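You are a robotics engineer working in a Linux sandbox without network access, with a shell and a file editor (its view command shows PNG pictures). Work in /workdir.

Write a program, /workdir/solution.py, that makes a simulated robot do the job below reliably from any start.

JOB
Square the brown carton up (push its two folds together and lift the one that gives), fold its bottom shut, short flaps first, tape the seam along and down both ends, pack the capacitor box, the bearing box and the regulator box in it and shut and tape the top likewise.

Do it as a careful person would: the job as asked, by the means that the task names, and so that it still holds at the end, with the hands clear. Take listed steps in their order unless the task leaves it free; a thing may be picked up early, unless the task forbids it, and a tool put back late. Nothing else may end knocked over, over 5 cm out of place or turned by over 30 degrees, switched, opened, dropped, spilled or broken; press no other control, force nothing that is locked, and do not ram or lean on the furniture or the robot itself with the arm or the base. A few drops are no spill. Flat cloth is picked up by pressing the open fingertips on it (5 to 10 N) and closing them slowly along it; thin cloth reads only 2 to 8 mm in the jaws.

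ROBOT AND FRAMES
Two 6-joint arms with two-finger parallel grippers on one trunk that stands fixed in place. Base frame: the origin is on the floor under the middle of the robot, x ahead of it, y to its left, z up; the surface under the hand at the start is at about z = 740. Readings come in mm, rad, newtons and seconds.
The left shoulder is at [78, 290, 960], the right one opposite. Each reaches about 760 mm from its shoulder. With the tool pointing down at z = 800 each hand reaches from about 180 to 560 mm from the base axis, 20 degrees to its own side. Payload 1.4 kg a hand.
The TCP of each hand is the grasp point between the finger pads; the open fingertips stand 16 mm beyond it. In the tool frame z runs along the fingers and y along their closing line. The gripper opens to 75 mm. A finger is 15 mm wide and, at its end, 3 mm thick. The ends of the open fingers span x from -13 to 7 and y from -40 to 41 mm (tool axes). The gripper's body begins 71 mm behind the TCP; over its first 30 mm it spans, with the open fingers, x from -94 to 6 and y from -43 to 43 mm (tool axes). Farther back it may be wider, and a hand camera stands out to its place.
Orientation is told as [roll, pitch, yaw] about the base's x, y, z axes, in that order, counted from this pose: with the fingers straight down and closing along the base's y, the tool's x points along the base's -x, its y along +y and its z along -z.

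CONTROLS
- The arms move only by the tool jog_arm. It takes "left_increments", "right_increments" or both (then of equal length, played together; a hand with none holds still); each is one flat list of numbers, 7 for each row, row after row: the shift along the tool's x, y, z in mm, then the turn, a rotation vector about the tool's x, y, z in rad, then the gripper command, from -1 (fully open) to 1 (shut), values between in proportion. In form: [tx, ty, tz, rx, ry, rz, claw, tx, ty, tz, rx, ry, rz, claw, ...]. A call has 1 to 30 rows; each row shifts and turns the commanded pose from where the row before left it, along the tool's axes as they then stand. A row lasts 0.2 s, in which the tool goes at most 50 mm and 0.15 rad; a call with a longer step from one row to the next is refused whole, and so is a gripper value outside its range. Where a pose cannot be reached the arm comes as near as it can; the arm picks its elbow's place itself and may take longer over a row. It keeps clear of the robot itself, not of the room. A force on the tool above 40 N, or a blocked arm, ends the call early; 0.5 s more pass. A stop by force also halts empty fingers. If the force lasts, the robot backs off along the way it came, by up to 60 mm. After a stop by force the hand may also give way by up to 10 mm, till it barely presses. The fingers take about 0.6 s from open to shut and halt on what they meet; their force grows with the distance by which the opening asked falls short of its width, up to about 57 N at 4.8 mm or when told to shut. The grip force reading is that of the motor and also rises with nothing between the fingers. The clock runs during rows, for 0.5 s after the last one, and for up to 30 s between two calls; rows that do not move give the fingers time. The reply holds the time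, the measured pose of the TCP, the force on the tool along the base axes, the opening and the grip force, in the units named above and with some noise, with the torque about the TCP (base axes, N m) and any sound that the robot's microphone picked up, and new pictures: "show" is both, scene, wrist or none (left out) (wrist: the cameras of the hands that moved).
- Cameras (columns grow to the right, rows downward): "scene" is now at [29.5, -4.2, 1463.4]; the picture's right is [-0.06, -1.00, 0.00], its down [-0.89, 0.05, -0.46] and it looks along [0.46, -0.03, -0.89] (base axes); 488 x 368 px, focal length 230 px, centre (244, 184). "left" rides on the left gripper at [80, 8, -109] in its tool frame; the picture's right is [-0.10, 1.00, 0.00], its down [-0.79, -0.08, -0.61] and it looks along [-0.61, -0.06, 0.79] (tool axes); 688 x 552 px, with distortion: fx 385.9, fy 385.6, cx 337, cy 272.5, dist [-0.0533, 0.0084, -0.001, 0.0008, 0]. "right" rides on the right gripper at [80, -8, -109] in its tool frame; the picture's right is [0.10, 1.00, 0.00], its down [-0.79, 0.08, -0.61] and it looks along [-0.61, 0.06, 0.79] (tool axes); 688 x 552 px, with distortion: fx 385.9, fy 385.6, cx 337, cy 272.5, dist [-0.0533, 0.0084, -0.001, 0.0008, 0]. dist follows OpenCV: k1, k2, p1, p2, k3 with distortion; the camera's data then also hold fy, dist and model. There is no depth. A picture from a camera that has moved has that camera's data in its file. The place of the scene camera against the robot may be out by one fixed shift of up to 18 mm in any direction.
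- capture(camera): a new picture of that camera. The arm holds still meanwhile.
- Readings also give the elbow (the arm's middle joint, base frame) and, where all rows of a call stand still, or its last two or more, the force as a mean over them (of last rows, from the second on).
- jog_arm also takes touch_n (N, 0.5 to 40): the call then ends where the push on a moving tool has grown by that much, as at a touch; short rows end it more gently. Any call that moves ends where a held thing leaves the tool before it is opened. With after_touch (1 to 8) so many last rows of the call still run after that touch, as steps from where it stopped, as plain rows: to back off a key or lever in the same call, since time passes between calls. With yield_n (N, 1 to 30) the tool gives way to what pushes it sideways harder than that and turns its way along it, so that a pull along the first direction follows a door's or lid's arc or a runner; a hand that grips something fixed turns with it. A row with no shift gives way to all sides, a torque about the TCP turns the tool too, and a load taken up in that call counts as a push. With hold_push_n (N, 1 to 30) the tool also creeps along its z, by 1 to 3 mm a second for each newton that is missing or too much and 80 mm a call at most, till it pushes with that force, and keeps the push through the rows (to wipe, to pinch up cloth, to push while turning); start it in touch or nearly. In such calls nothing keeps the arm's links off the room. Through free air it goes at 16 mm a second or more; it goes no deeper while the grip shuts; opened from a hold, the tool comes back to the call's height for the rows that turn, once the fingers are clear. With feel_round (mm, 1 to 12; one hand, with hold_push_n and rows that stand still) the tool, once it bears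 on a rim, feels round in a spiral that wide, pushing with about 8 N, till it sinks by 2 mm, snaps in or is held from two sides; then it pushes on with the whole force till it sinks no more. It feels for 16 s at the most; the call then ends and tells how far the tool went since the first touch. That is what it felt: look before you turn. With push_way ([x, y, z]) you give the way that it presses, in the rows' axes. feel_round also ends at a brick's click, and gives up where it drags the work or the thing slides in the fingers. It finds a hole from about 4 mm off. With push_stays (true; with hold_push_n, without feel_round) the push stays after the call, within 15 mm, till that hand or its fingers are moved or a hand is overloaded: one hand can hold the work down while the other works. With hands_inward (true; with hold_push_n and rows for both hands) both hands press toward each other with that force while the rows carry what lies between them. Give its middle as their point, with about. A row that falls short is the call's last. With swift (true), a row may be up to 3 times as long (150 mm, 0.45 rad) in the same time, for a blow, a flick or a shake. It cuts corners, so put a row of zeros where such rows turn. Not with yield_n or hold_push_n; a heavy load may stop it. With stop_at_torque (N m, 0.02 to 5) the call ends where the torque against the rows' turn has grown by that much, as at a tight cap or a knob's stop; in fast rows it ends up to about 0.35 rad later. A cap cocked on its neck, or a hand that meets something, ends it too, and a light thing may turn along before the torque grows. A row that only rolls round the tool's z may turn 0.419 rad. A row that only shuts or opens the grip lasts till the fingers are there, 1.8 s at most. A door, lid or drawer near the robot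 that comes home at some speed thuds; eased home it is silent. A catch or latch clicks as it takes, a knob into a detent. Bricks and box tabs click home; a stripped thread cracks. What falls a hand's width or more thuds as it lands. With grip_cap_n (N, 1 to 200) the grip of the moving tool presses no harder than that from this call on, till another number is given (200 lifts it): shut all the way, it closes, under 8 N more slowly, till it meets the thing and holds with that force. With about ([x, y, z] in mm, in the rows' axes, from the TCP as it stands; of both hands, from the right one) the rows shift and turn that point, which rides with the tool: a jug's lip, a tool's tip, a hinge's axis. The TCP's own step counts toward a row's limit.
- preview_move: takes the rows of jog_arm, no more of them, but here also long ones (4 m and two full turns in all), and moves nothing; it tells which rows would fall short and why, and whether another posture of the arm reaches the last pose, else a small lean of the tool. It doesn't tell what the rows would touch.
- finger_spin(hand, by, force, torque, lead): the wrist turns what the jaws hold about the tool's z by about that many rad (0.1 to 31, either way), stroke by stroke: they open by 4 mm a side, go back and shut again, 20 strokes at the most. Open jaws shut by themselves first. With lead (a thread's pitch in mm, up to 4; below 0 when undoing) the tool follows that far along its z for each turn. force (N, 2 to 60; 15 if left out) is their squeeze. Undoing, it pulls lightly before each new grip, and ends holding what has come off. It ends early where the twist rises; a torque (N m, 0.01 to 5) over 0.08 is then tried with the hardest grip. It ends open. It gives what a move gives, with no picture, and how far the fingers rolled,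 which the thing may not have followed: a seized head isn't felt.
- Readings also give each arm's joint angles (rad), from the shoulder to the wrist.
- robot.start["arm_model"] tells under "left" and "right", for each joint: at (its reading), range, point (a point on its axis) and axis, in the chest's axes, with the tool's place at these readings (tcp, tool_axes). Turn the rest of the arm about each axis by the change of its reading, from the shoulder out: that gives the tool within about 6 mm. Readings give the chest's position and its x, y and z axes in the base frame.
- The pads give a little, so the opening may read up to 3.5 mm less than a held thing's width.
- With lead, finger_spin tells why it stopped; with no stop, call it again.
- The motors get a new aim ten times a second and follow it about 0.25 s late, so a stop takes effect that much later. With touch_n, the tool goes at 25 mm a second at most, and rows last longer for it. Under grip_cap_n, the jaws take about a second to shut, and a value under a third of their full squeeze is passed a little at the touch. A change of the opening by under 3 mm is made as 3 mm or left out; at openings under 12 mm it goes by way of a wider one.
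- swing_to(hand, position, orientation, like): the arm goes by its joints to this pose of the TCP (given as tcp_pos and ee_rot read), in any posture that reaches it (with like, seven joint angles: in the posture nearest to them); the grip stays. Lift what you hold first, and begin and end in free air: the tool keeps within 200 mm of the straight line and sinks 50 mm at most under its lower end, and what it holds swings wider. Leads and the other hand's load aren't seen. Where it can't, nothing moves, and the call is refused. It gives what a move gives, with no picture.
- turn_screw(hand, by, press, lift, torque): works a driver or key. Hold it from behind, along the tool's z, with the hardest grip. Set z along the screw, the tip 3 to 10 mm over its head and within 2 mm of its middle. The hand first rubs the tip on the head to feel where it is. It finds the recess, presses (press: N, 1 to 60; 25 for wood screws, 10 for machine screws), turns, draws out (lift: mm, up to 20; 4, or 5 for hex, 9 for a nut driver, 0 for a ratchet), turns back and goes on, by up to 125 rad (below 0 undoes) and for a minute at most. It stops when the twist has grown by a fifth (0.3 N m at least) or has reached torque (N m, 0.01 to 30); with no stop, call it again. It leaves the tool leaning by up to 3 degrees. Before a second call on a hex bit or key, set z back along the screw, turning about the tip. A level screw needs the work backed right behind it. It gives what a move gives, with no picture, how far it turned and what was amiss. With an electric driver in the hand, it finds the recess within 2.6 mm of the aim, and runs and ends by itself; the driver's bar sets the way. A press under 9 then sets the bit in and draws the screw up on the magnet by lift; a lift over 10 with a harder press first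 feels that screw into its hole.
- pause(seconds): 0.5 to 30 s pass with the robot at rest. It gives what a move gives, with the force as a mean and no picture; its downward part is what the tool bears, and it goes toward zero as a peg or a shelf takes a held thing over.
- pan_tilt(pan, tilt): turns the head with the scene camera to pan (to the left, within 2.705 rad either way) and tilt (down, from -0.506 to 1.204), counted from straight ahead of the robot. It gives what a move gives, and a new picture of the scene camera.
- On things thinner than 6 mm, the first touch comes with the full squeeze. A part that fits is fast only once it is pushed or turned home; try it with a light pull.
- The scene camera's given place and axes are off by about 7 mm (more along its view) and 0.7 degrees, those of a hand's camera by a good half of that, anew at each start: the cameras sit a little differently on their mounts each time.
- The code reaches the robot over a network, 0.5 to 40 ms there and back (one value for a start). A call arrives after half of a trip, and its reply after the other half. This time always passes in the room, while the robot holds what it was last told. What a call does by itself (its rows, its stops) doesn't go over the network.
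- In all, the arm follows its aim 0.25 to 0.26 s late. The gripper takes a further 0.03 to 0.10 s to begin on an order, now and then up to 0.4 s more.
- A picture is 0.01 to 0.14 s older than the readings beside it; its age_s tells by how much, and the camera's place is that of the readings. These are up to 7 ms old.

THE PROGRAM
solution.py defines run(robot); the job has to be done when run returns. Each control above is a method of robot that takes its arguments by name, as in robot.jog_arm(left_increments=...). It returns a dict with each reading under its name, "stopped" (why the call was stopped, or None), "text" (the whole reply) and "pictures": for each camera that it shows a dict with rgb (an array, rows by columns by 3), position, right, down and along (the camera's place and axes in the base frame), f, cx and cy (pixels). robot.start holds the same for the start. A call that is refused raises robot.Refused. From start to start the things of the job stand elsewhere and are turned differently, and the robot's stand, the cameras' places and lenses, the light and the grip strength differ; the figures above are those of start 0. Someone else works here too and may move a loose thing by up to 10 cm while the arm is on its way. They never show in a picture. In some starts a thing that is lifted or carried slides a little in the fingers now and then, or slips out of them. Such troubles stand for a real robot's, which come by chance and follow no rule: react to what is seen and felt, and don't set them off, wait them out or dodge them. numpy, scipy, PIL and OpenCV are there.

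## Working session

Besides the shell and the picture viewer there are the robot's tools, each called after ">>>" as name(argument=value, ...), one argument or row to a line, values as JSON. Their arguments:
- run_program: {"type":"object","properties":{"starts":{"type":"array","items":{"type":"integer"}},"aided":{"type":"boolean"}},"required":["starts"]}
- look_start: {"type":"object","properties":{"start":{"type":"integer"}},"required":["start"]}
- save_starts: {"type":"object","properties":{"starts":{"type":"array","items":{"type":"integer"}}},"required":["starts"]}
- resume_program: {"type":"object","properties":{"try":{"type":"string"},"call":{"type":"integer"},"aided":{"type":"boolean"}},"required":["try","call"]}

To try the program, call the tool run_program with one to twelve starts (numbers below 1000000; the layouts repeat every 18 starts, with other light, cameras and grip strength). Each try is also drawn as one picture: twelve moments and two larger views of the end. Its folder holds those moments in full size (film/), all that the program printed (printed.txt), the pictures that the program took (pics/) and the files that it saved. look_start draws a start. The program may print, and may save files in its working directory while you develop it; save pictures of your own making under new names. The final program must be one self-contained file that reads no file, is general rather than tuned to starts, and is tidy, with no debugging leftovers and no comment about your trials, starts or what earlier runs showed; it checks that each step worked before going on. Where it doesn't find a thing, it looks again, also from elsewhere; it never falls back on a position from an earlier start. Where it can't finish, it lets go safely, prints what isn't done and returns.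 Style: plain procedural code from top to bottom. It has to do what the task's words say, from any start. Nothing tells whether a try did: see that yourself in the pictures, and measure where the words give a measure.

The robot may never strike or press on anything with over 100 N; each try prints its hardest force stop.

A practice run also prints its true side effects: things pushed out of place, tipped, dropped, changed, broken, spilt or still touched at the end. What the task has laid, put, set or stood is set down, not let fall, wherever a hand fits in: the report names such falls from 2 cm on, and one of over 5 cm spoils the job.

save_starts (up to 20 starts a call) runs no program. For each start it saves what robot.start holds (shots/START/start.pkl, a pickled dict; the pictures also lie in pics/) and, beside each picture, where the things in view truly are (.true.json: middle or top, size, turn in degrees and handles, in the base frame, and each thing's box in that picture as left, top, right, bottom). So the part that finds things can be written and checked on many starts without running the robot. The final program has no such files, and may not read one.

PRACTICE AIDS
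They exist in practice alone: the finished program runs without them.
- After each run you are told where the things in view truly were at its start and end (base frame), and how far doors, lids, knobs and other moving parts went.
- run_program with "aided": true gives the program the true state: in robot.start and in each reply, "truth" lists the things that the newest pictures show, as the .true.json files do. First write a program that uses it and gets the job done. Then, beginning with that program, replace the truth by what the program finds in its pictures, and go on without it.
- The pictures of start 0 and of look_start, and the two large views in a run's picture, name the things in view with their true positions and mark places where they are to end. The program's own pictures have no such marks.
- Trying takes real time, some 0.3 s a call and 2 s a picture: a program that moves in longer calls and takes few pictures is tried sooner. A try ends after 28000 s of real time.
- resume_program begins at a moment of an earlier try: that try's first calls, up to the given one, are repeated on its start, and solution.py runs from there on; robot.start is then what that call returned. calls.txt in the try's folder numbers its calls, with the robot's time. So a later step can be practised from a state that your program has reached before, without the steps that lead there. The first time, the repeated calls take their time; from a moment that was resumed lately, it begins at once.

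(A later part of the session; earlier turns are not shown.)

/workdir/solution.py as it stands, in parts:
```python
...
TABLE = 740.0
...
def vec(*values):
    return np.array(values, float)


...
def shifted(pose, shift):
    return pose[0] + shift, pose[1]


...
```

View /workdir/pics/s.png

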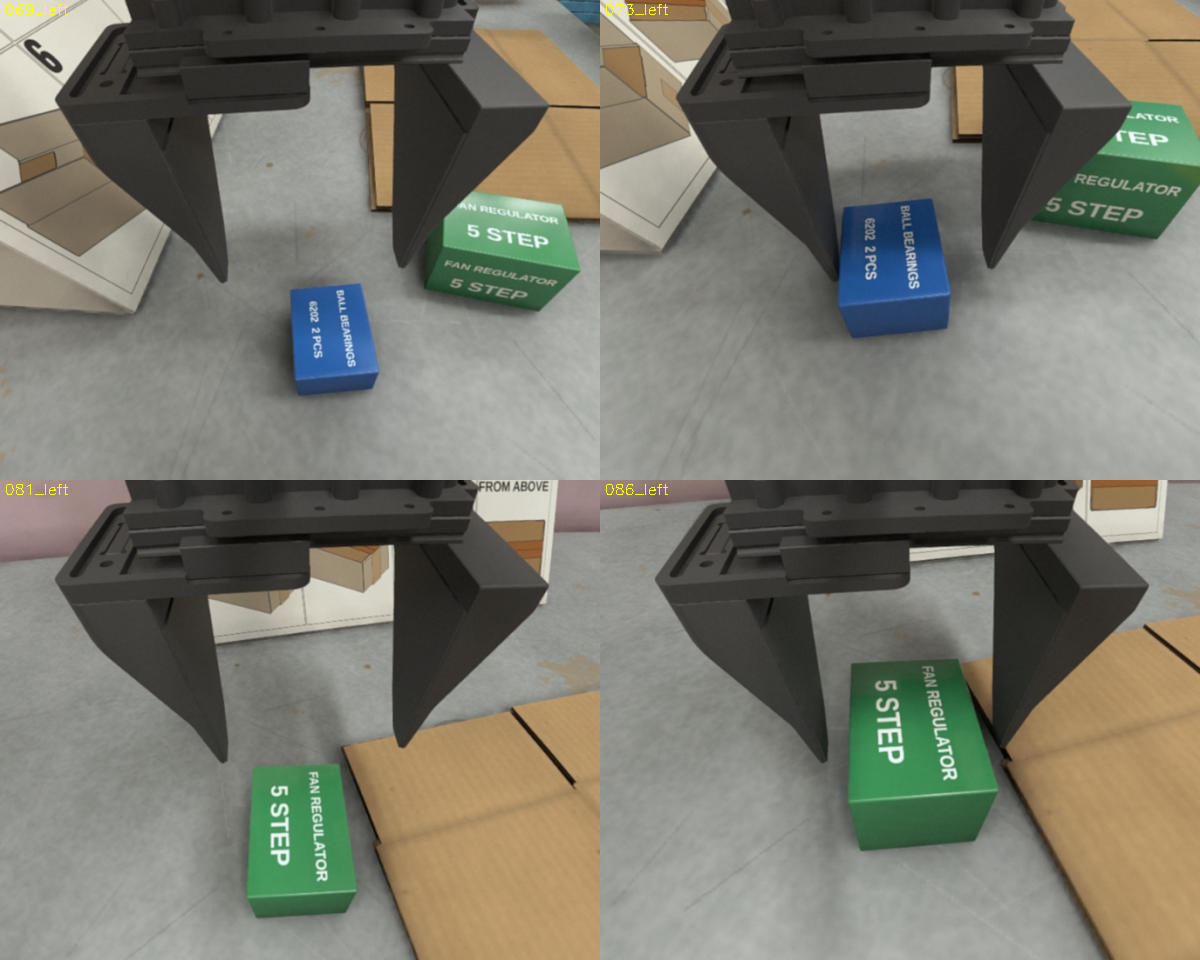

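```bash
cd /workdir/src; grep -n "def spread_box\|def pack_box" c_job.py; sed -n '/^# -* packing/,/^# -* the job/p' c_job.py; sed -n '/^def let_go/,/^def begin/p' c_job.py
```

```text
990:def pack_box(name):
def let_go():
    """Takes the load off the arms and draws them clear. A box is set down; the tape gun stays in the hand."""
    for hand, thing in (("right", "gun in hand"), ("left", "box in hand")):
        if gap_of(hand) < 1 or thing not in state:
            state.pop(thing, None)
            state["holding"].discard(hand)
    if "right" in state["holding"]:
        move({"right": [carrying_gun(shifted(pose_of("right"), height * Z)) for height in (0, 50)]})
        withdraw_gun()
    free = {hand: pose_of(hand) for hand in ("right", "left") if hand not in state["holding"]}
    move(together(free))
    for hand, pose in free.items():
        grip(hand, min(75, gap_of(hand) + 12), grip_cap_n=200)
        back = shifted(pose, -30 * pose[1][:, 2])
        move({hand: [clear_above(hand, back if clearance(hand_spheres(hand, back, 75), *TRUNK) > 30 else pose, 50)]})
        grip(hand, 75)
        step_aside(hand)
    if "left" in state["holding"]:
        move({"left": [clear_above("left", pose_of("left"), 50)]})
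        stock_box()
        step_aside("left")


def attempt(step, *arguments):
    """Tries a step up to seven times, and lets go before each new try."""
    for left in reversed(range(7)):
        try:
            return step(*arguments)
        except RuntimeError as trouble:  # noted
            note("!!", trouble, gap_of("left"), gap_of("right"))
            if not left:
                raise
            if step is not let_go:
                attempt(let_go)


def begin(robot):
```

```bash
cd /workdir/src; sed -n 931,1012p c_job.py; cat ../runs/167_start285/printed.txt; grep -n "force" ../runs/167_start285/calls.txt | head
```

```text
def in_carton(aside, height, lengthwise=4):
    """The left hand in the open carton, with its fingers closing across it and its wrist leaning off the flaps."""
    along, across = carton_axes()
    tip = state["carton"]["at"] + lengthwise * along + aside * across + (2 * BOARD + height) * Z
    return leaned_into_reach("left", (tip, axes((lengthwise + 8) * along + max(aside, 0) * across - 180 * Z, -along)))


def enter_carton(level):
    over = in_carton(0, level + 200)
    move({"left": route("left", above("left", shifted(over, -175 * carton_axes()[0]), 5), over)})
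    confirm_carton()
    move({"left": [in_carton(0, level + 165)]})
    state["carton"]["at"] = state["carton"]["at"] + carton_offset("left", 250 * Z)[0] * (1, 1, 0)
    move({"left": [in_carton(0, level + 130), in_carton(0, level + 90)]}, step=20)


def leave_carton():
    move({"left": [in_carton(0, height) for height in (75, 130, 215)]}, step=25)
    step_aside("left")


def lower_hand(aside, level, lengthwise):
    """Lowers the left fingertips to a level over the carton's floor, and tells whether they got there."""
    start = in_carton(aside, level + 48, lengthwise)
    move({"left": [shifted(state["aim"]["left"], (start[0] - state["aim"]["left"][0]) * Z), start]}, step=20)
    settle("left", start)
    move({"left": [shifted(state["aim"]["left"], -50 * Z)]}, step=9)
    note("down", pose_of("left")[0] - in_carton(aside, level, lengthwise)[0])
    return pose_of("left")[0][2] < start[0][2] - 32


def push_to_wall(side, beside, lengthwise):
    """Goes down beside a box and opens the fingers, so that it slides up to its wall. They come up again open."""
    require(abs(beside) < 45 and any(lower_hand(beside + shift, 6, lengthwise) for shift in (-5, -12, 2, -19, 9)),
            "the fingers find no way down between the boxes")
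    for opening, aside in ((20, -8), (38, 0), (56, 3)):
        move({"left": [in_carton(side * aside, 8, lengthwise)]}, step=4, opening=opening)
    note("spread")
    move({"left": [in_carton(0, 70)]}, step=20, opening=50)


def make_room(width):
    """Pushes the packed boxes to their walls till so wide a strip of the floor is free. Returns its middle."""
    enter_carton(15)
    for name in 2 * state["packed"][::-1] + [None]:
        move({"left": [in_carton(0, 70)]}, step=20, opening=0)
        outlines, edges = sight_packed(state["packed"]), {-1: WIDTH / 2}
        edges.update({PACKING_SIDE[box]: min(PACKING_SIDE[box] * corners[:, 1]) for box, corners in outlines.items()})
        note("room", np.round(list(edges.values())), np.round([corners[:, 0].mean() for corners in outlines.values()]))
        if sum(edges.values()) > width or not name:
            break

        # The fingers widen to one side, so they bear on the box's middle when their tips are off it.
        side, lengthwise = PACKING_SIDE[name], np.clip(outlines[name][:, 0].mean() - 15, -8, 12)
        push_to_wall(side, side * (edges[side] - min(14, sum(edges.values()) / 2)), lengthwise)
    leave_carton()
    return state["carton"]["at"] + (edges[1] - edges[-1]) / 2 * carton_axes()[1]


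def pack_box(name):
    """Sets a box down on the carton's floor: toward the far or the near wall, or between the others."""
    look_at_carton()
    clear_work_place(10)
    if not carton_near(PACKING_SITE, 45):
        slide_carton(PACKING_SITE)
    carton, side = state["carton"], PACKING_SIDE[name]
    place = make_room(100 if side else 64) if state["packed"] else carton["at"] + 15 * side * carton_axes()[1]
    look_at_carton()
    take_box(name)
    level = state["box in hand"][2][2]
    enter_carton(level)
    aside = np.clip((place - carton["at"]) @ carton_axes()[1], -20, 20)
    require(any(lower_hand(aside + shift, level, 6) for shift in (0, 6, -6, 12, -12)),
            f"the {name} finds no room in the carton")
    release_box(18 if side else 9)
    move({"left": [shifted(state["aim"]["left"], 40 * Z), in_carton(0, 90)]}, step=15)
    sight_packed([name])
    state["packed"].append(name)
    leave_carton()


# ---------------------------------------------------------------- the job
The carton is packed, shut and taped.
```

```bash
cd /workdir/src; ./sub c_job.py <<'EOF'
    goal = vec(438, -46, TABLE)
===>
    goal = vec(444, -44, TABLE)
EOF
./sub c_job.py <<'EOF'
[shifted(pose, 25 * Z), shifted(pose, 10 * Z), pose]})
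===>
[shifted(pose, rise * Z) for rise in range(40, -1, -10)]})
EOF
./mkfinal; cp ../solution.py ../dev/final_177.py; rm -rf ../dev/src_177; cp -r ../src ../dev/src_177; awk 'length>120' ../solution.py; wc ../solution.py; python3 -m pyflakes ../solution.py 2>&1 | head; grep -n "note(\|DEV\|truth\|open(" ../solution.py
```

```text
 1854 11479 86967 ../solution.py
 1854 11479 86967 ../solution.py
python3.13: No module named pyflakes
```

>>> run_program(
  starts=[306,307,308,309,310,311,312,313,314,315,316,317],
)

```text
start 306: the program ran to its end; ended at 974 s after 639 calls; force stops 0; side effects: none; picture: runs/177_start306/film.png
truly, at the start (base frame, mm): brown carton middle [332.0, -89.0, 742.0], turned -85.0 degrees; capacitor box middle [369.0, 84.0, 758.0], turned -72.0 degrees; brown carton inside top [288.0, -93.0, 818.0], turned -85.0 degrees; bearing box middle [536.0, 183.0, 754.0], turned 44.0 degrees; regulator box middle [416.0, 187.0, 762.0], turned 102.0 degrees; brown carton left wall middle [329.0, -54.0, 748.0], turned to 2.0 degrees (shut 90.0, open 0.0); brown carton left bottom flap middle [245.0, -62.0, 748.0], turned to 0.0 degrees (shut 90.0, open 0.0); brown carton front bottom flap middle [244.0, -97.0, 742.0], turned to 0.0 degrees (shut 90.0, open 0.0); brown carton back wall middle [346.0, -238.0, 751.0], turned to 178.0 degrees (shut 90.0, open 0.0); brown carton back bottom flap middle [257.0, -246.0, 751.0], turned to 0.0 degrees (shut 90.0, open 0.0); brown carton left top flap middle [414.0, -46.0, 748.0], turned to 0.0 degrees (shut 90.0, open 0.0); brown carton front top flap middle [421.0, -81.0, 742.0], turned to 0.0 degrees (shut 90.0, open 0.0); brown carton back top flap middle [434.0, -230.0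, 751.0], turned to 0.0 degrees (shut 90.0, open 0.0); red tape gun middle [426.0, -434.0, 769.0], turned 14.0 degrees
truly, at the end (base frame, mm): brown carton middle [502.0, -66.0, 792.0], turned -89.0 degrees; red tape gun middle [429.0, -433.0, 769.0], turned 12.0 degrees; brown carton left wall middle [423.0, 41.0, 792.0], turned to 88.1 degrees (shut 90.0, open 0.0); brown carton left top flap middle [425.0, 3.0, 835.0], turned to 95.8 degrees (shut 90.0, open 0.0)
truly, parts that move: brown carton left wall turns from 90 (shut) to 0 (open) degrees: 2 at the start, 2 to 133.4 on the way, 88.1 at the end; brown carton left bottom flap turns from 90 (shut) to 0 (open) degrees: 0 at the start, 0 to 172 on the way, 91.8 at the end; brown carton front bottom flap turns from 90 (shut) to 0 (open) degrees: 0 at the start, -5.2 to 90.4 on the way, 90 at the end; brown carton back wall turns from 90 (shut) to 0 (open) degrees: 178 at the start, 46.6 to 178 on the way, 91.9 at the end; brown carton back bottom flap turns from 90 (shut) to 0 (open) degrees: 0 at the start, -9 to 90.3 on the way, 90 at the end; brown carton left top flap turns from 90 (shut) to 0 (open) degrees: 0 at the start, -2.5 to 172 on the way, 95.8 at the end; brown carton front top flap turns from 90 (shut) to 0 (open) degrees: 0 at the start, -6 to 90.5 on the way, 90.5 at the end; brown carton back top flap turns from 90 (shut) to 0 (open) degrees: 0 at the start, -6.9 to 90.4 on the way, 90.3 at the end
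The carton is packed, shut and taped.

start 307: the program ran to its end; ended at 955 s after 670 calls; force stops 0; side effects: none; picture: runs/177_start307/film.png
truly, at the start (base frame, mm): brown carton middle [445.0, -152.0, 742.0], turned -88.0 degrees; capacitor box middle [353.0, 257.0, 758.0], turned 151.0 degrees; brown carton inside top [401.0, -153.0, 818.0], turned -88.0 degrees; bearing box middle [486.0, 185.0, 754.0], turned -122.0 degrees; regulator box middle [378.0, 42.0, 762.0], turned 155.0 degrees; brown carton left bottom flap middle [359.0, -119.0, 748.0], turned to 0.0 degrees (shut 90.0, open 0.0); brown carton front bottom flap middle [356.0, -155.0, 742.0], turned to 0.0 degrees (shut 90.0, open 0.0); brown carton back bottom flap middle [361.0, -304.0, 751.0], turned to 0.0 degrees (shut 90.0, open 0.0); brown carton left wall middle [444.0, -116.0, 748.0], turned to 2.0 degrees (shut 90.0, open 0.0); brown carton back wall middle [450.0, -301.0, 751.0], turned to 178.0 degrees (shut 90.0, open 0.0); brown carton left top flap middle [529.0, -114.0, 748.0], turned to 0.0 degrees (shut 90.0, open 0.0); brown carton front top flap middle [534.0, -149.0, 742.0], turned to 0.0 degrees (shut 90.0, open 0.0); brown carton back top flap middle [539.0, -298.0, 751.0], turned to 0.0 degrees (shut 90.0, open 0.0)
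truly, at the end (base frame, mm): brown carton middle [522.0, -76.0, 792.0], turned -89.0 degrees; red tape gun middle [470.0, -531.0, 769.0], turned 11.0 degrees; brown carton left wall middle [443.0, 34.0, 792.0], turned to 89.6 degrees (shut 90.0, open 0.0); brown carton right wall middle [447.0, -190.0, 792.0], turned to 89.6 degrees (shut 90.0, open 0.0)
truly, parts that move: brown carton left bottom flap turns from 90 (shut) to 0 (open) degrees: 0 at the start, 0 to 166.3 on the way, 89.8 at the end; brown carton front bottom flap turns from 90 (shut) to 0 (open) degrees: 0 at the start, -8.5 to 90.5 on the way, 90.2 at the end; brown carton back bottom flap turns from 90 (shut) to 0 (open) degrees: 0 at the start, -5.8 to 90.4 on the way, 90.2 at the end; brown carton left wall turns from 90 (shut) to 0 (open) degrees: 2 at the start, 2 to 135 on the way, 89.6 at the end; brown carton back wall turns from 90 (shut) to 0 (open) degrees: 178 at the start, 45 to 178 on the way, 90.4 at the end; brown carton left top flap turns from 90 (shut) to 0 (open) degrees: 0 at the start, 0 to 165 on the way, 93 at the end; brown carton front top flap turns from 90 (shut) to 0 (open) degrees: 0 at the start, -4.4 to 90.3 on the way, 90.3 at the end; brown carton back top flap turns from 90 (shut) to 0 (open) degrees: 0 at the start, -6.1 to 90.6 on the way, 90.5 at the end
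The carton is packed, shut and taped.

start 308: the program ran to its end; ended at 959 s after 644 calls; force stops 0; side effects: none; picture: runs/177_start308/film.png
truly, at the start (base frame, mm): brown carton middle [472.0, -201.0, 742.0], turned -88.0 degrees; capacitor box middle [511.0, -22.0, 758.0], turned 82.0 degrees; brown carton inside top [428.0, -202.0, 818.0], turned -88.0 degrees; bearing box middle [266.0, 55.0, 754.0], turned 83.0 degrees; regulator box middle [365.0, -45.0, 762.0], turned -175.0 degrees; brown carton front bottom flap middle [384.0, -203.0, 742.0], turned to 0.0 degrees (shut 90.0, open 0.0); brown carton left bottom flap middle [387.0, -168.0, 748.0], turned to 0.0 degrees (shut 90.0, open 0.0); brown carton back bottom flap middle [388.0, -353.0, 751.0], turned to 0.0 degrees (shut 90.0, open 0.0); brown carton left wall middle [471.0, -166.0, 748.0], turned to 2.0 degrees (shut 90.0, open 0.0); brown carton back wall middle [476.0, -351.0, 751.0], turned to 178.0 degrees (shut 90.0, open 0.0); brown carton left top flap middle [556.0, -163.0, 748.0], turned to 0.0 degrees (shut 90.0, open 0.0); brown carton front top flap middle [561.0, -198.0, 742.0], turned to 0.0 degrees (shut 90.0, open 0.0); brown carton back top flap middle [565.0, -348.0, 751.0], turned to 0.0 degrees (shut 90.0, open 0.0); carton leaflet middle [745.0, -143.0, 873.0], turned -100.0 degrees; red tape gun middle [415.0, -621.0, 769.0], turned 24.0 degrees
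truly, at the end (base frame, mm): brown carton middle [508.0, -76.0, 792.0], turned -91.0 degrees; red tape gun middle [406.0, -615.0, 769.0], turned 29.0 degrees; brown carton left wall middle [433.0, 33.0, 792.0], turned to 87.4 degrees (shut 90.0, open 0.0)
truly, parts that move: brown carton front bottom flap turns from 90 (shut) to 0 (open) degrees: 0 at the start, -8.7 to 90.4 on the way, 90.2 at the end; brown carton left bottom flap turns from 90 (shut) to 0 (open) degrees: 0 at the start, 0 to 172 on the way, 89.7 at the end; brown carton back bottom flap turns from 90 (shut) to 0 (open) degrees: 0 at the start, -5.1 to 90.4 on the way, 90.1 at the end; brown carton left wall turns from 90 (shut) to 0 (open) degrees: 2 at the start, 2 to 135 on the way, 87.4 at the end; brown carton back wall turns from 90 (shut) to 0 (open) degrees: 178 at the start, 45 to 178 on the way, 92.6 at the end; brown carton left top flap turns from 90 (shut) to 0 (open) degrees: 0 at the start, -1.5 to 166.8 on the way, 90.1 at the end; brown carton front top flap turns from 90 (shut) to 0 (open) degrees: 0 at the start, -4.6 to 90.2 on the way, 90.2 at the end; brown carton back top flap turns from 90 (shut) to 0 (open) degrees: 0 at the start, -7.6 to 90.4 on the way, 90.3 at the end
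The carton is packed, shut and taped.

start 309: the program ran to its end; ended at 918 s after 616 calls; force stops 0; side effects: none; picture: runs/177_start309/film.png
truly, at the start (base frame, mm): brown carton middle [525.0, -205.0, 742.0], turned -103.0 degrees; capacitor box middle [516.0, -5.0, 758.0], turned 11.0 degrees; brown carton inside top [482.0, -195.0, 818.0], turned -103.0 degrees; bearing box middle [303.0, -87.0, 754.0], turned 14.0 degrees; regulator box middle [454.0, 195.0, 762.0], turned -26.0 degrees; brown carton front bottom flap middle [439.0, -185.0, 742.0], turned to 0.0 degrees (shut 90.0, open 0.0); brown carton left bottom flap middle [451.0, -152.0, 748.0], turned to 0.0 degrees (shut 90.0, open 0.0); brown carton back bottom flap middle [405.0, -331.0, 751.0], turned to 0.0 degrees (shut 90.0, open 0.0); brown carton right bottom flap middle [400.0, -366.0, 744.0], turned to -0.0 degrees (shut 90.0, open 0.0); brown carton left wall middle [533.0, -171.0, 748.0], turned to 2.0 degrees (shut 90.0, open 0.0); brown carton back wall middle [491.0, -351.0, 751.0], turned to 178.0 degrees (shut 90.0, open 0.0); brown carton left top flap middle [616.0, -191.0, 748.0], turned to 0.0 degrees (shut 90.0, open 0.0); brown carton front top flap middle [612.0, -226.0, 742.0], turned to 0.0 degrees (shut 90.0, open 0.0); brown carton back top flap middle [578.0, -372.0, 751.0], turned to 0.0 degrees (shut 90.0, open 0.0)
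truly, at the end (base frame, mm): brown carton middle [512.0, -70.0, 792.0], turned -90.0 degrees; red tape gun middle [478.0, -615.0, 769.0], turned -6.0 degrees; brown carton left wall middle [435.0, 39.0, 792.0], turned to 87.4 degrees (shut 90.0, open 0.0); brown carton left top flap middle [437.0, 1.0, 836.0], turned to 94.9 degrees (shut 90.0, open 0.0)
truly, parts that move: brown carton front bottom flap turns from 90 (shut) to 0 (open) degrees: 0 at the start, -7.1 to 90.3 on the way, 90 at the end; brown carton left bottom flap turns from 90 (shut) to 0 (open) degrees: 0 at the start, 0 to 172 on the way, 89.7 at the end; brown carton back bottom flap turns from 90 (shut) to 0 (open) degrees: 0 at the start, -10.8 to 90.3 on the way, 90.1 at the end; brown carton right bottom flap turns from 90 (shut) to 0 (open) degrees: -0 at the start, -0 to 157.1 on the way, 89.7 at the end; brown carton left wall turns from 90 (shut) to 0 (open) degrees: 2 at the start, 2 to 135 on the way, 87.4 at the end; brown carton back wall turns from 90 (shut) to 0 (open) degrees: 178 at the start, 45 to 178 on the way, 92.6 at the end; brown carton left top flap turns from 90 (shut) to 0 (open) degrees: 0 at the start, -3.3 to 172 on the way, 94.9 at the end; brown carton front top flap turns from 90 (shut) to 0 (open) degrees: 0 at the start, -5.6 to 90.4 on the way, 90.4 at the end
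The carton is packed, shut and taped.

start 310: the program ran to its end; ended at 958 s after 628 calls; force stops 0; side effects: none; picture: runs/177_start310/film.png
truly, at the start (base frame, mm): brown carton middle [440.0, -175.0, 742.0], turned -90.0 degrees; capacitor box middle [302.0, -25.0, 758.0], turned -4.0 degrees; brown carton inside top [395.0, -175.0, 818.0], turned -90.0 degrees; bearing box middle [430.0, 42.0, 754.0], turned 141.0 degrees; regulator box middle [361.0, 126.0, 762.0], turned -96.0 degrees; brown carton left bottom flap middle [355.0, -140.0, 748.0], turned to 0.0 degrees (shut 90.0, open 0.0); brown carton front bottom flap middle [351.0, -175.0, 742.0], turned to 0.0 degrees (shut 90.0, open 0.0); brown carton left wall middle [440.0, -140.0, 748.0], turned to 2.0 degrees (shut 90.0, open 0.0); brown carton back bottom flap middle [351.0, -325.0, 751.0], turned to 0.0 degrees (shut 90.0, open 0.0); brown carton back wall middle [440.0, -325.0, 751.0], turned to 178.0 degrees (shut 90.0, open 0.0); brown carton left top flap middle [525.0, -140.0, 748.0], turned to 0.0 degrees (shut 90.0, open 0.0); brown carton front top flap middle [529.0, -175.0, 742.0], turned to 0.0 degrees (shut 90.0, open 0.0); brown carton back top flap middle [529.0, -325.0, 751.0], turned to 0.0 degrees (shut 90.0, open 0.0)
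truly, at the end (base frame, mm): brown carton middle [508.0, -65.0, 792.0], turned -89.0 degrees; red tape gun middle [451.0, -613.0, 769.0], turned 11.0 degrees; brown carton left wall middle [428.0, 43.0, 792.0], turned to 88.1 degrees (shut 90.0, open 0.0); brown carton left top flap middle [431.0, 5.0, 839.0], turned to 90.6 degrees (shut 90.0, open 0.0)
truly, parts that move: brown carton left bottom flap turns from 90 (shut) to 0 (open) degrees: 0 at the start, 0 to 172 on the way, 89.8 at the end; brown carton front bottom flap turns from 90 (shut) to 0 (open) degrees: 0 at the start, -5.7 to 90.3 on the way, 90.1 at the end; brown carton left wall turns from 90 (shut) to 0 (open) degrees: 2 at the start, 2 to 135 on the way, 88.1 at the end; brown carton back bottom flap turns from 90 (shut) to 0 (open) degrees: 0 at the start, -5.3 to 90.3 on the way, 90.1 at the end; brown carton back wall turns from 90 (shut) to 0 (open) degrees: 178 at the start, 45 to 178 on the way, 91.9 at the end; brown carton left top flap turns from 90 (shut) to 0 (open) degrees: 0 at the start, -0.5 to 172 on the way, 90.6 at the end; brown carton front top flap turns from 90 (shut) to 0 (open) degrees: 0 at the start, -5.7 to 90.4 on the way, 90.3 at the end; brown carton back top flap turns from 90 (shut) to 0 (open) degrees: 0 at the start, -4.4 to 90.3 on the way, 90.3 at the end
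The carton is packed, shut and taped.

start 311: the program ran to its end; ended at 949 s after 631 calls; force stops 0; side effects: none; picture: runs/177_start311/film.png
truly, at the start (base frame, mm): brown carton middle [459.0, -12.0, 742.0], turned -102.0 degrees; capacitor box middle [323.0, 314.0, 758.0], turned -18.0 degrees; brown carton inside top [415.0, -3.0, 818.0], turned -102.0 degrees; bearing box middle [309.0, 151.0, 754.0], turned 96.0 degrees; regulator box middle [514.0, 247.0, 762.0], turned 131.0 degrees; brown carton back bottom flap middle [342.0, -141.0, 751.0], turned to 0.0 degrees (shut 90.0, open 0.0); brown carton front bottom flap middle [372.0, 6.0, 742.0], turned to 0.0 degrees (shut 90.0, open 0.0); brown carton left bottom flap middle [383.0, 39.0, 748.0], turned to 0.0 degrees (shut 90.0, open 0.0); brown carton back wall middle [429.0, -159.0, 751.0], turned to 178.0 degrees (shut 90.0, open 0.0); brown carton left wall middle [466.0, 22.0, 748.0], turned to 2.0 degrees (shut 90.0, open 0.0); brown carton back top flap middle [516.0, -177.0, 751.0], turned to 0.0 degrees (shut 90.0, open 0.0); brown carton front top flap middle [546.0, -30.0, 742.0], turned to 0.0 degrees (shut 90.0, open 0.0); brown carton left top flap middle [549.0, 5.0, 748.0], turned to 0.0 degrees (shut 90.0, open 0.0)
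truly, at the end (base frame, mm): brown carton middle [515.0, -60.0, 792.0], turned -86.0 degrees; red tape gun middle [524.0, -469.0, 769.0], turned 10.0 degrees; brown carton left wall middle [431.0, 44.0, 792.0], turned to 87.4 degrees (shut 90.0, open 0.0); brown carton left top flap middle [436.0, 6.0, 839.0], turned to 90.9 degrees (shut 90.0, open 0.0); brown carton right wall middle [445.0, -180.0, 792.0], turned to 87.4 degrees (shut 90.0, open 0.0)
truly, parts that move: brown carton back bottom flap turns from 90 (shut) to 0 (open) degrees: 0 at the start, -5.4 to 90.5 on the way, 90 at the end; brown carton front bottom flap turns from 90 (shut) to 0 (open) degrees: 0 at the start, -3.1 to 90.4 on the way, 90 at the end; brown carton left bottom flap turns from 90 (shut) to 0 (open) degrees: 0 at the start, 0 to 172 on the way, 89.7 at the end; brown carton back wall turns from 90 (shut) to 0 (open) degrees: 178 at the start, 45 to 178 on the way, 92.6 at the end; brown carton left wall turns from 90 (shut) to 0 (open) degrees: 2 at the start, 2 to 135 on the way, 87.4 at the end; brown carton back top flap turns from 90 (shut) to 0 (open) degrees: 0 at the start, -1.9 to 90.4 on the way, 90.3 at the end; brown carton front top flap turns from 90 (shut) to 0 (open) degrees: 0 at the start, -6.2 to 90.3 on the way, 90.3 at the end; brown carton left top flap turns from 90 (shut) to 0 (open) degrees: 0 at the start, 0 to 171.2 on the way, 90.9 at the end
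The carton is packed, shut and taped.

start 312: the program ran to its end; ended at 966 s after 638 calls; force stops 0; side effects: none; picture: runs/177_start312/film.png
truly, at the start (base frame, mm): brown carton middle [375.0, -150.0, 742.0], turned -81.0 degrees; capacitor box middle [348.0, 160.0, 758.0], turned -73.0 degrees; brown carton inside top [331.0, -157.0, 818.0], turned -81.0 degrees; bearing box middle [414.0, 45.0, 754.0], turned 22.0 degrees; regulator box middle [502.0, 148.0, 762.0], turned 177.0 degrees; brown carton front bottom flap middle [287.0, -164.0, 742.0], turned to 0.0 degrees (shut 90.0, open 0.0); brown carton left bottom flap middle [285.0, -129.0, 748.0], turned to 0.0 degrees (shut 90.0, open 0.0); brown carton left wall middle [369.0, -115.0, 748.0], turned to 2.0 degrees (shut 90.0, open 0.0); brown carton back wall middle [399.0, -298.0, 751.0], turned to 178.0 degrees (shut 90.0, open 0.0); brown carton back bottom flap middle [311.0, -312.0, 751.0], turned to 0.0 degrees (shut 90.0, open 0.0); brown carton front top flap middle [463.0, -135.0, 742.0], turned to 0.0 degrees (shut 90.0, open 0.0); brown carton left top flap middle [453.0, -101.0, 748.0], turned to 0.0 degrees (shut 90.0, open 0.0); brown carton back top flap middle [487.0, -283.0, 751.0], turned to 0.0 degrees (shut 90.0, open 0.0); carton leaflet middle [707.0, -111.0, 873.0], turned -91.0 degrees
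truly, at the end (base frame, mm): brown carton middle [510.0, -70.0, 792.0], turned -89.0 degrees; red tape gun middle [538.0, -596.0, 769.0], turned 18.0 degrees; brown carton left wall middle [431.0, 37.0, 792.0], turned to 87.4 degrees (shut 90.0, open 0.0); brown carton left top flap middle [434.0, -1.0, 838.0], turned to 91.3 degrees (shut 90.0, open 0.0)
truly, parts that move: brown carton front bottom flap turns from 90 (shut) to 0 (open) degrees: 0 at the start, -9.7 to 90.4 on the way, 90.2 at the end; brown carton left bottom flap turns from 90 (shut) to 0 (open) degrees: 0 at the start, 0 to 172 on the way, 92 at the end; brown carton left wall turns from 90 (shut) to 0 (open) degrees: 2 at the start, 2 to 135 on the way, 87.4 at the end; brown carton back wall turns from 90 (shut) to 0 (open) degrees: 178 at the start, 45 to 178 on the way, 92.6 at the end; brown carton back bottom flap turns from 90 (shut) to 0 (open) degrees: 0 at the start, -5.7 to 90.4 on the way, 90.2 at the end; brown carton front top flap turns from 90 (shut) to 0 (open) degrees: 0 at the start, -6 to 90.4 on the way, 90.3 at the end; brown carton left top flap turns from 90 (shut) to 0 (open) degrees: 0 at the start, 0 to 172 on the way, 91.3 at the end; brown carton back top flap turns from 90 (shut) to 0 (open) degrees: 0 at the start, -5.6 to 90.4 on the way, 90.3 at the end
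The carton is packed, shut and taped.

start 313: the program ran to its end; ended at 880 s after 592 calls; force stops 0; side effects: none; picture: runs/177_start313/film.png
truly, at the start (base frame, mm): brown carton middle [340.0, -215.0, 742.0], turned -99.0 degrees; capacitor box middle [398.0, 137.0, 758.0], turned -139.0 degrees; brown carton inside top [296.0, -208.0, 818.0], turned -99.0 degrees; bearing box middle [274.0, 27.0, 754.0], turned -76.0 degrees; regulator box middle [506.0, 126.0, 762.0], turned 81.0 degrees; brown carton front bottom flap middle [253.0, -200.0, 742.0], turned to 0.0 degrees (shut 90.0, open 0.0); brown carton left wall middle [346.0, -180.0, 748.0], turned to 2.0 degrees (shut 90.0, open 0.0); brown carton back wall middle [316.0, -363.0, 751.0], turned to 178.0 degrees (shut 90.0, open 0.0); brown carton left bottom flap middle [262.0, -166.0, 748.0], turned to 0.0 degrees (shut 90.0, open 0.0); brown carton back bottom flap middle [228.0, -348.0, 751.0], turned to 0.0 degrees (shut 90.0, open 0.0); brown carton front top flap middle [428.0, -229.0, 742.0], turned to 0.0 degrees (shut 90.0, open 0.0); brown carton left top flap middle [430.0, -194.0, 748.0], turned to 0.0 degrees (shut 90.0, open 0.0); brown carton back top flap middle [404.0, -377.0, 751.0], turned to 0.0 degrees (shut 90.0, open 0.0); red tape gun middle [354.0, -616.0, 769.0], turned 10.0 degrees
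truly, at the end (base frame, mm): brown carton middle [512.0, -65.0, 792.0], turned -88.0 degrees; red tape gun middle [356.0, -624.0, 769.0], turned 8.0 degrees; brown carton left wall middle [432.0, 41.0, 792.0], turned to 87.4 degrees (shut 90.0, open 0.0); brown carton left top flap middle [435.0, 3.0, 837.0], turned to 93.7 degrees (shut 90.0, open 0.0)
truly, parts that move: brown carton front bottom flap turns from 90 (shut) to 0 (open) degrees: 0 at the start, -4.4 to 90.3 on the way, 90.1 at the end; brown carton left wall turns from 90 (shut) to 0 (open) degrees: 2 at the start, 2 to 133.5 on the way, 87.4 at the end; brown carton back wall turns from 90 (shut) to 0 (open) degrees: 178 at the start, 46.5 to 178 on the way, 92.6 at the end; brown carton left bottom flap turns from 90 (shut) to 0 (open) degrees: 0 at the start, 0 to 172 on the way, 89.7 at the end; brown carton back bottom flap turns from 90 (shut) to 0 (open) degrees: 0 at the start, -5.9 to 90.3 on the way, 90.1 at the end; brown carton front top flap turns from 90 (shut) to 0 (open) degrees: 0 at the start, -6 to 90.4 on the way, 90.4 at the end; brown carton left top flap turns from 90 (shut) to 0 (open) degrees: 0 at the start, -1.5 to 172 on the way, 93.7 at the end; brown carton back top flap turns from 90 (shut) to 0 (open) degrees: 0 at the start, -3.6 to 90.5 on the way, 90.4 at the end
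The carton is packed, shut and taped.

start 314: the program ran to its end; ended at 914 s after 617 calls; force stops 0; side effects: none; picture: runs/177_start314/film.png
truly, at the start (base frame, mm): brown carton middle [539.0, -193.0, 742.0], turned -103.0 degrees; capacitor box middle [351.0, -29.0, 758.0], turned 142.0 degrees; brown carton inside top [496.0, -183.0, 818.0], turned -103.0 degrees; bearing box middle [372.0, 69.0, 754.0], turned 58.0 degrees; regulator box middle [543.0, 102.0, 762.0], turned -100.0 degrees; brown carton back bottom flap middle [418.0, -319.0, 751.0], turned to 0.0 degrees (shut 90.0, open 0.0); brown carton right bottom flap middle [414.0, -354.0, 744.0], turned to -0.0 degrees (shut 90.0, open 0.0); brown carton front bottom flap middle [453.0, -173.0, 742.0], turned to 0.0 degrees (shut 90.0, open 0.0); brown carton left bottom flap middle [464.0, -140.0, 748.0], turned to 0.0 degrees (shut 90.0, open 0.0); brown carton back wall middle [505.0, -339.0, 751.0], turned to 178.0 degrees (shut 90.0, open 0.0); brown carton left wall middle [547.0, -159.0, 748.0], turned to 2.0 degrees (shut 90.0, open 0.0); brown carton back top flap middle [591.0, -360.0, 751.0], turned to 0.0 degrees (shut 90.0, open 0.0); brown carton front top flap middle [626.0, -214.0, 742.0], turned to 0.0 degrees (shut 90.0, open 0.0); brown carton left top flap middle [630.0, -179.0, 748.0], turned to 0.0 degrees (shut 90.0, open 0.0)
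truly, at the end (base frame, mm): brown carton left wall middle [444.0, 34.0, 792.0], turned to 87.4 degrees (shut 90.0, open 0.0)
truly, parts that move: brown carton back bottom flap turns from 90 (shut) to 0 (open) degrees: 0 at the start, -2.4 to 90.3 on the way, 90.1 at the end; brown carton right bottom flap turns from 90 (shut) to 0 (open) degrees: -0 at the start, -0.8 to 156.7 on the way, 89.7 at the end; brown carton front bottom flap turns from 90 (shut) to 0 (open) degrees: 0 at the start, -14 to 90.3 on the way, 90 at the end; brown carton left bottom flap turns from 90 (shut) to 0 (open) degrees: 0 at the start, 0 to 169.7 on the way, 89.8 at the end; brown carton back wall turns from 90 (shut) to 0 (open) degrees: 178 at the start, 45 to 178 on the way, 92.6 at the end; brown carton left wall turns from 90 (shut) to 0 (open) degrees: 2 at the start, 2 to 135 on the way, 87.4 at the end; brown carton back top flap turns from 90 (shut) to 0 (open) degrees: 0 at the start, -8.3 to 90.4 on the way, 90.4 at the end; brown carton front top flap turns from 90 (shut) to 0 (open) degrees: 0 at the start, -3 to 90.3 on the way, 90.3 at the end
The carton is packed, shut and taped.

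start 315: the program ran to its end; ended at 976 s after 644 calls; force stops 0; side effects: none; picture: runs/177_start315/film.png
truly, at the start (base frame, mm): brown carton middle [476.0, -199.0, 742.0], turned -76.0 degrees; capacitor box middle [268.0, -6.0, 758.0], turned -163.0 degrees; brown carton inside top [433.0, -210.0, 818.0], turned -76.0 degrees; bearing box middle [277.0, -84.0, 754.0], turned -130.0 degrees; regulator box middle [531.0, 12.0, 762.0], turned -88.0 degrees; brown carton left bottom flap middle [385.0, -186.0, 748.0], turned to 0.0 degrees (shut 90.0, open 0.0); brown carton front bottom flap middle [390.0, -221.0, 742.0], turned to 0.0 degrees (shut 90.0, open 0.0); brown carton left wall middle [467.0, -165.0, 748.0], turned to 2.0 degrees (shut 90.0, open 0.0); brown carton back bottom flap middle [428.0, -366.0, 751.0], turned to 0.0 degrees (shut 90.0, open 0.0); brown carton back wall middle [514.0, -344.0, 751.0], turned to 178.0 degrees (shut 90.0, open 0.0); brown carton left top flap middle [550.0, -144.0, 748.0], turned to 0.0 degrees (shut 90.0, open 0.0); brown carton front top flap middle [562.0, -177.0, 742.0], turned to 0.0 degrees (shut 90.0, open 0.0); brown carton back top flap middle [600.0, -322.0, 751.0], turned to 0.0 degrees (shut 90.0, open 0.0); carton leaflet middle [740.0, -175.0, 873.0], turned -82.0 degrees
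truly, at the end (base frame, mm): brown carton middle [509.0, -67.0, 792.0], turned -90.0 degrees; red tape gun middle [365.0, -666.0, 769.0], turned 15.0 degrees; brown carton left wall middle [433.0, 42.0, 792.0], turned to 87.4 degrees (shut 90.0, open 0.0); brown carton left top flap middle [434.0, 4.0, 836.0], turned to 95.0 degrees (shut 90.0, open 0.0)
truly, parts that move: brown carton left bottom flap turns from 90 (shut) to 0 (open) degrees: 0 at the start, 0 to 172 on the way, 94.2 at the end; brown carton front bottom flap turns from 90 (shut) to 0 (open) degrees: 0 at the start, -7 to 90.4 on the way, 90.2 at the end; brown carton left wall turns from 90 (shut) to 0 (open) degrees: 2 at the start, 2 to 135 on the way, 87.4 at the end; brown carton back bottom flap turns from 90 (shut) to 0 (open) degrees: 0 at the start, -9 to 90.3 on the way, 90.1 at the end; brown carton back wall turns from 90 (shut) to 0 (open) degrees: 178 at the start, 45 to 178 on the way, 92.6 at the end; brown carton left top flap turns from 90 (shut) to 0 (open) degrees: 0 at the start, -3.3 to 172 on the way, 95 at the end; brown carton front top flap turns from 90 (shut) to 0 (open) degrees: 0 at the start, -5.3 to 90.5 on the way, 90.4 at the end; brown carton back top flap turns from 90 (shut) to 0 (open) degrees: 0 at the start, -6.2 to 90.4 on the way, 90.3 at the end
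The carton is packed, shut and taped.

start 316: the program ran to its end; ended at 935 s after 615 calls; force stops 0; side effects: none; picture: runs/177_start316/film.png
truly, at the start (base frame, mm): brown carton middle [290.0, -125.0, 742.0], turned -90.0 degrees; capacitor box middle [424.0, 26.0, 758.0], turned -12.0 degrees; brown carton inside top [245.0, -125.0, 818.0], turned -90.0 degrees; bearing box middle [283.0, 155.0, 754.0], turned -90.0 degrees; regulator box middle [427.0, 170.0, 762.0], turned -36.0 degrees; brown carton left wall middle [290.0, -90.0, 748.0], turned to 2.0 degrees (shut 90.0, open 0.0); brown carton back wall middle [290.0, -275.0, 751.0], turned to 178.0 degrees (shut 90.0, open 0.0); brown carton front bottom flap middle [201.0, -125.0, 742.0], turned to 0.0 degrees (shut 90.0, open 0.0); brown carton left bottom flap middle [205.0, -90.0, 748.0], turned to 0.0 degrees (shut 90.0, open 0.0); brown carton front top flap middle [379.0, -125.0, 742.0], turned to 0.0 degrees (shut 90.0, open 0.0); brown carton left top flap middle [375.0, -90.0, 748.0], turned to 0.0 degrees (shut 90.0, open 0.0); brown carton back bottom flap middle [201.0, -275.0, 751.0], turned to 0.0 degrees (shut 90.0, open 0.0); brown carton back top flap middle [379.0, -275.0, 751.0], turned to 0.0 degrees (shut 90.0, open 0.0); carton leaflet middle [669.0, -200.0, 873.0], turned -90.0 degrees
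truly, at the end (base frame, mm): brown carton middle [513.0, -74.0, 792.0], turned -87.0 degrees; red tape gun middle [298.0, -567.0, 769.0], turned 14.0 degrees; brown carton left wall middle [431.0, 33.0, 792.0], turned to 89.4 degrees (shut 90.0, open 0.0); brown carton left top flap middle [433.0, -5.0, 836.0], turned to 94.2 degrees (shut 90.0, open 0.0)
truly, parts that move: brown carton left wall turns from 90 (shut) to 0 (open) degrees: 2 at the start, 2 to 135 on the way, 89.4 at the end; brown carton back wall turns from 90 (shut) to 0 (open) degrees: 178 at the start, 45 to 178 on the way, 90.6 at the end; brown carton front bottom flap turns from 90 (shut) to 0 (open) degrees: 0 at the start, -10 to 90.6 on the way, 90.2 at the end; brown carton left bottom flap turns from 90 (shut) to 0 (open) degrees: 0 at the start, 0 to 172 on the way, 89.8 at the end; brown carton front top flap turns from 90 (shut) to 0 (open) degrees: 0 at the start, -4.7 to 90 on the way, 90 at the end; brown carton left top flap turns from 90 (shut) to 0 (open) degrees: 0 at the start, -1.5 to 172 on the way, 94.2 at the end; brown carton back bottom flap turns from 90 (shut) to 0 (open) degrees: 0 at the start, -3.5 to 90.2 on the way, 90 at the end; brown carton back top flap turns from 90 (shut) to 0 (open) degrees: 0 at the start, -8.3 to 90.4 on the way, 90.4 at the end
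The carton is packed, shut and taped.

start 317: the program ran to its end; ended at 969 s after 688 calls; force stops 0; side effects: none; picture: runs/177_start317/film.png
truly, at the start (base frame, mm): brown carton middle [340.0, -143.0, 742.0], turned -88.0 degrees; capacitor box middle [232.0, 101.0, 758.0], turned -39.0 degrees; brown carton inside top [296.0, -145.0, 818.0], turned -88.0 degrees; bearing box middle [504.0, 117.0, 754.0], turned 130.0 degrees; regulator box middle [437.0, 233.0, 762.0], turned -48.0 degrees; brown carton left wall middle [339.0, -108.0, 748.0], turned to 2.0 degrees (shut 90.0, open 0.0); brown carton left top flap middle [423.0, -105.0, 748.0], turned to 0.0 degrees (shut 90.0, open 0.0); brown carton front top flap middle [429.0, -140.0, 742.0], turned to 0.0 degrees (shut 90.0, open 0.0); brown carton left bottom flap middle [254.0, -112.0, 748.0], turned to 0.0 degrees (shut 90.0, open 0.0); brown carton front bottom flap middle [251.0, -147.0, 742.0], turned to 0.0 degrees (shut 90.0, open 0.0); brown carton back wall middle [346.0, -293.0, 751.0], turned to 178.0 degrees (shut 90.0, open 0.0); brown carton back top flap middle [435.0, -289.0, 751.0], turned to 0.0 degrees (shut 90.0, open 0.0); brown carton back bottom flap middle [258.0, -297.0, 751.0], turned to 0.0 degrees (shut 90.0, open 0.0); carton leaflet middle [710.0, -177.0, 873.0], turned -77.0 degrees; red tape gun middle [367.0, -548.0, 769.0], turned 3.0 degrees
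truly, at the end (base frame, mm): brown carton middle [479.0, -185.0, 798.0], turned -77.0 degrees; capacitor box middle [460.0, -208.0, 768.0], turned -83.0 degrees; regulator box middle [409.0, -209.0, 771.0], turned -87.0 degrees; red tape gun middle [360.0, -544.0, 769.0], turned 0.0 degrees; brown carton back top flap middle [327.0, -227.0, 881.0], turned to -1.5 degrees (shut 90.0, open 0.0); brown carton right top flap middle [419.0, -278.0, 841.0], turned to 90.5 degrees (shut 90.0, open 0.0); brown carton back wall middle [331.0, -226.0, 792.0], turned to 92.6 degrees (shut 90.0, open 0.0); brown carton right bottom flap middle [422.0, -277.0, 748.0], turned to 89.7 degrees (shut 90.0, open 0.0); brown carton front top flap middle [448.0, -192.0, 873.0], turned to 48.3 degrees (shut 90.0, open 0.0)
truly, parts that move: brown carton left wall turns from 90 (shut) to 0 (open) degrees: 2 at the start, 2 to 134.6 on the way, 87.4 at the end; brown carton left top flap turns from 90 (shut) to 0 (open) degrees: 0 at the start, -0.2 to 172 on the way, 95.2 at the end; brown carton front top flap turns from 90 (shut) to 0 (open) degrees: 0 at the start, -6.2 to 85.7 on the way, 48.3 at the end; brown carton left bottom flap turns from 90 (shut) to 0 (open) degrees: 0 at the start, 0 to 172 on the way, 89.9 at the end; brown carton front bottom flap turns from 90 (shut) to 0 (open) degrees: 0 at the start, -6.3 to 87.9 on the way, 87.9 at the end; brown carton back wall turns from 90 (shut) to 0 (open) degrees: 178 at the start, 45.4 to 178 on the way, 92.6 at the end; brown carton back top flap turns from 90 (shut) to 0 (open) degrees: 0 at the start, -1.6 to 4 on the way, -1.5 at the end; brown carton back bottom flap turns from 90 (shut) to 0 (open) degrees: 0 at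 the start, -9.6 to 90.3 on the way, 90 at the end
Stopped because the near long flap did not fold. Not done: fold the near long flap of the top; tape the top; lay the tape gun down after the top; slide the carton back after the top; put the tape gun back.
```

```bash
cd /workdir; ls runs/177_start317/pics/*.png | tail -62 | sed 's/.*\///' | tr '\n' ' '; sed -n '/^def sight_flap_end/,/^def crease_long_flap/p' src/c_job.py | head -5; sed -n 418,492p src/c_job.py
```

```text
374_left.png 378_scene.png 380_left.png 387_left.png 390_scene.png 391_scene.png 393_scene.png 395_scene.png 397_left.png 400_left.png 411_left.png 414_scene.png 416_left.png 419_left.png 423_scene.png 425_left.png 433_left.png 436_scene.png 437_scene.png 439_scene.png 441_scene.png 443_left.png 446_left.png 456_left.png 459_scene.png 461_left.png 464_left.png 468_scene.png 470_left.png 477_left.png 480_scene.png 482_scene.png 486_scene.png 488_right.png 507_scene.png 508_scene.png 510_scene.png 514_scene.png 516_left.png 536_scene.png 537_scene.png 539_right.png 545_scene.png 547_scene.png 556_scene.png 558_scene.png 577_scene.png 579_scene.png 598_scene.png 600_scene.png 619_scene.png 621_scene.png 640_scene.png 642_scene.png 661_scene.png 663_scene.png 682_scene.png 684_scene.png 709_scene.png 710_scene.png 712_right.png 719_scene.png 
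def fold_short_flaps():
    """Folds the right short flap till it holds the carton square, then both far enough past shut to stay level."""
    flaps = state["carton"]["flaps"]
    for tilt in (5, 5, 5, 9, 9, 9, 12):
        holder, pusher = ("left", "right") if flaps["right"] < max(LOCKING_FOLD, flaps["left"]) else ("right", "left")
        if flaps[pusher] < 83:
            fold_short_flap(holder, pusher, tilt)
            look_at_carton()
            if abs(state["carton"]["skew"] - np.pi / 2) > rad(13):
                flaps.update(left=0.0, right=10.0)
    require(min(flaps["left"], flaps["right"]) > 77, "a short flap does not stay folded")


def flap_pinch(side, depth, radius, angle):
    """The left hand at the left end of a long flap that is bent by an angle."""
    along, across = carton_axes()
    up = blend(Z, -side * across, angle)
    swing = turn(max(rad(-88) - state["carton"]["yaw"], 0) * Z)
    return long_hinge(side) + (depth - LENGTH / 2) * along + radius * up, swing @ axes(along - 0.35 * up, -up)


def roll_long_flap(side, depth, radius):
    """Slides the carton by the pinched flap and rolls that over its hinge, or back up where it does not go down."""
    carton, pinch = state["carton"], partial(flap_pinch, side, depth, radius)
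    state["holding"].add("left")
    carton.update(FAR_CREASE_SITE if side > 0 else TAPE_SITE)
    along = carton_axes()[0]
    carton["at"] = carton["at"] + max(PINCH_DEPTH - depth, 0) * along
    move({"left": [pinch(2)]}, step=20, spin=0.08)
    bearing = long_hinge(side) - 30 * along
    move({"left": [loaded("left", pinch(angle), -7 * Z, bearing, side * min(angle / 40, 0.35) * along)
                   for angle in (3, 3, 10, 20, 35, 50, 65, 82)]}, step=10, spin=0.1)
    note("rolled", np.degrees(turn_between(pinch(82)[1], pose_of("left")[1])))
    if np.linalg.norm(turn_between(pinch(82)[1], pose_of("left")[1])) > rad(10) or gap_of("left") > BOARD + 1:
        move({"left": [pinch(angle) for angle in (50, 25, 0, -15, 0)]}, step=12)
        return 0.0
    ask("pause", seconds=6)
    move({"left": [pinch(65), pinch(CREASED)]}, step=12)
    return CREASED


def crease_long_flap(name):
    """Pinches the left end of a long flap and folds it down, so that it stays leaning over the carton."""
    look_at_carton()
    flaps, side = state["carton"]["flaps"], 1 if name == "far" else -1
    if flaps[name]:
        return
    if clearance(hand_spheres("left", flap_pinch(side, -30, 60, 0), 45), *TRUNK) < 25:
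        rest_gun()
        slide_carton(FAR_CREASE_SITE)
    move({"left": route("left", flap_pinch(side, -40, 100, 0)) + [flap_pinch(side, -30, 60, 0)]}, opening=45)
    confirm_carton()

    # Fingers that miss the flap go deeper; those that butt on the other flap's edge take it nearer to its hinge.
    depth, radius = PINCH_DEPTH, 52
    for _ in range(3):
        move({"left": [flap_pinch(side, depth, radius, 0)]}, step=20)
        if grip("left", 0, grip_cap_n=200) < 1:
            depth += 13
        else:
            flaps[name] = roll_long_flap(side, depth, radius)
            depth, radius = depth - 6, 46
        grip("left", 30)
        if flaps[name]:
            break
    move({"left": [shifted(flap_pinch(side, -27, 60, flaps[name]), 8 * X)]})
    require(flaps[name], f"the {name} long flap did not fold")


# ---------------------------------------------------------------- the tape gun

def gun_grasp(place, yaw):
    return place + turn(yaw * Z) @ GUN_GRASP[0], turn(yaw * Z) @ GUN_GRASP[1]
```

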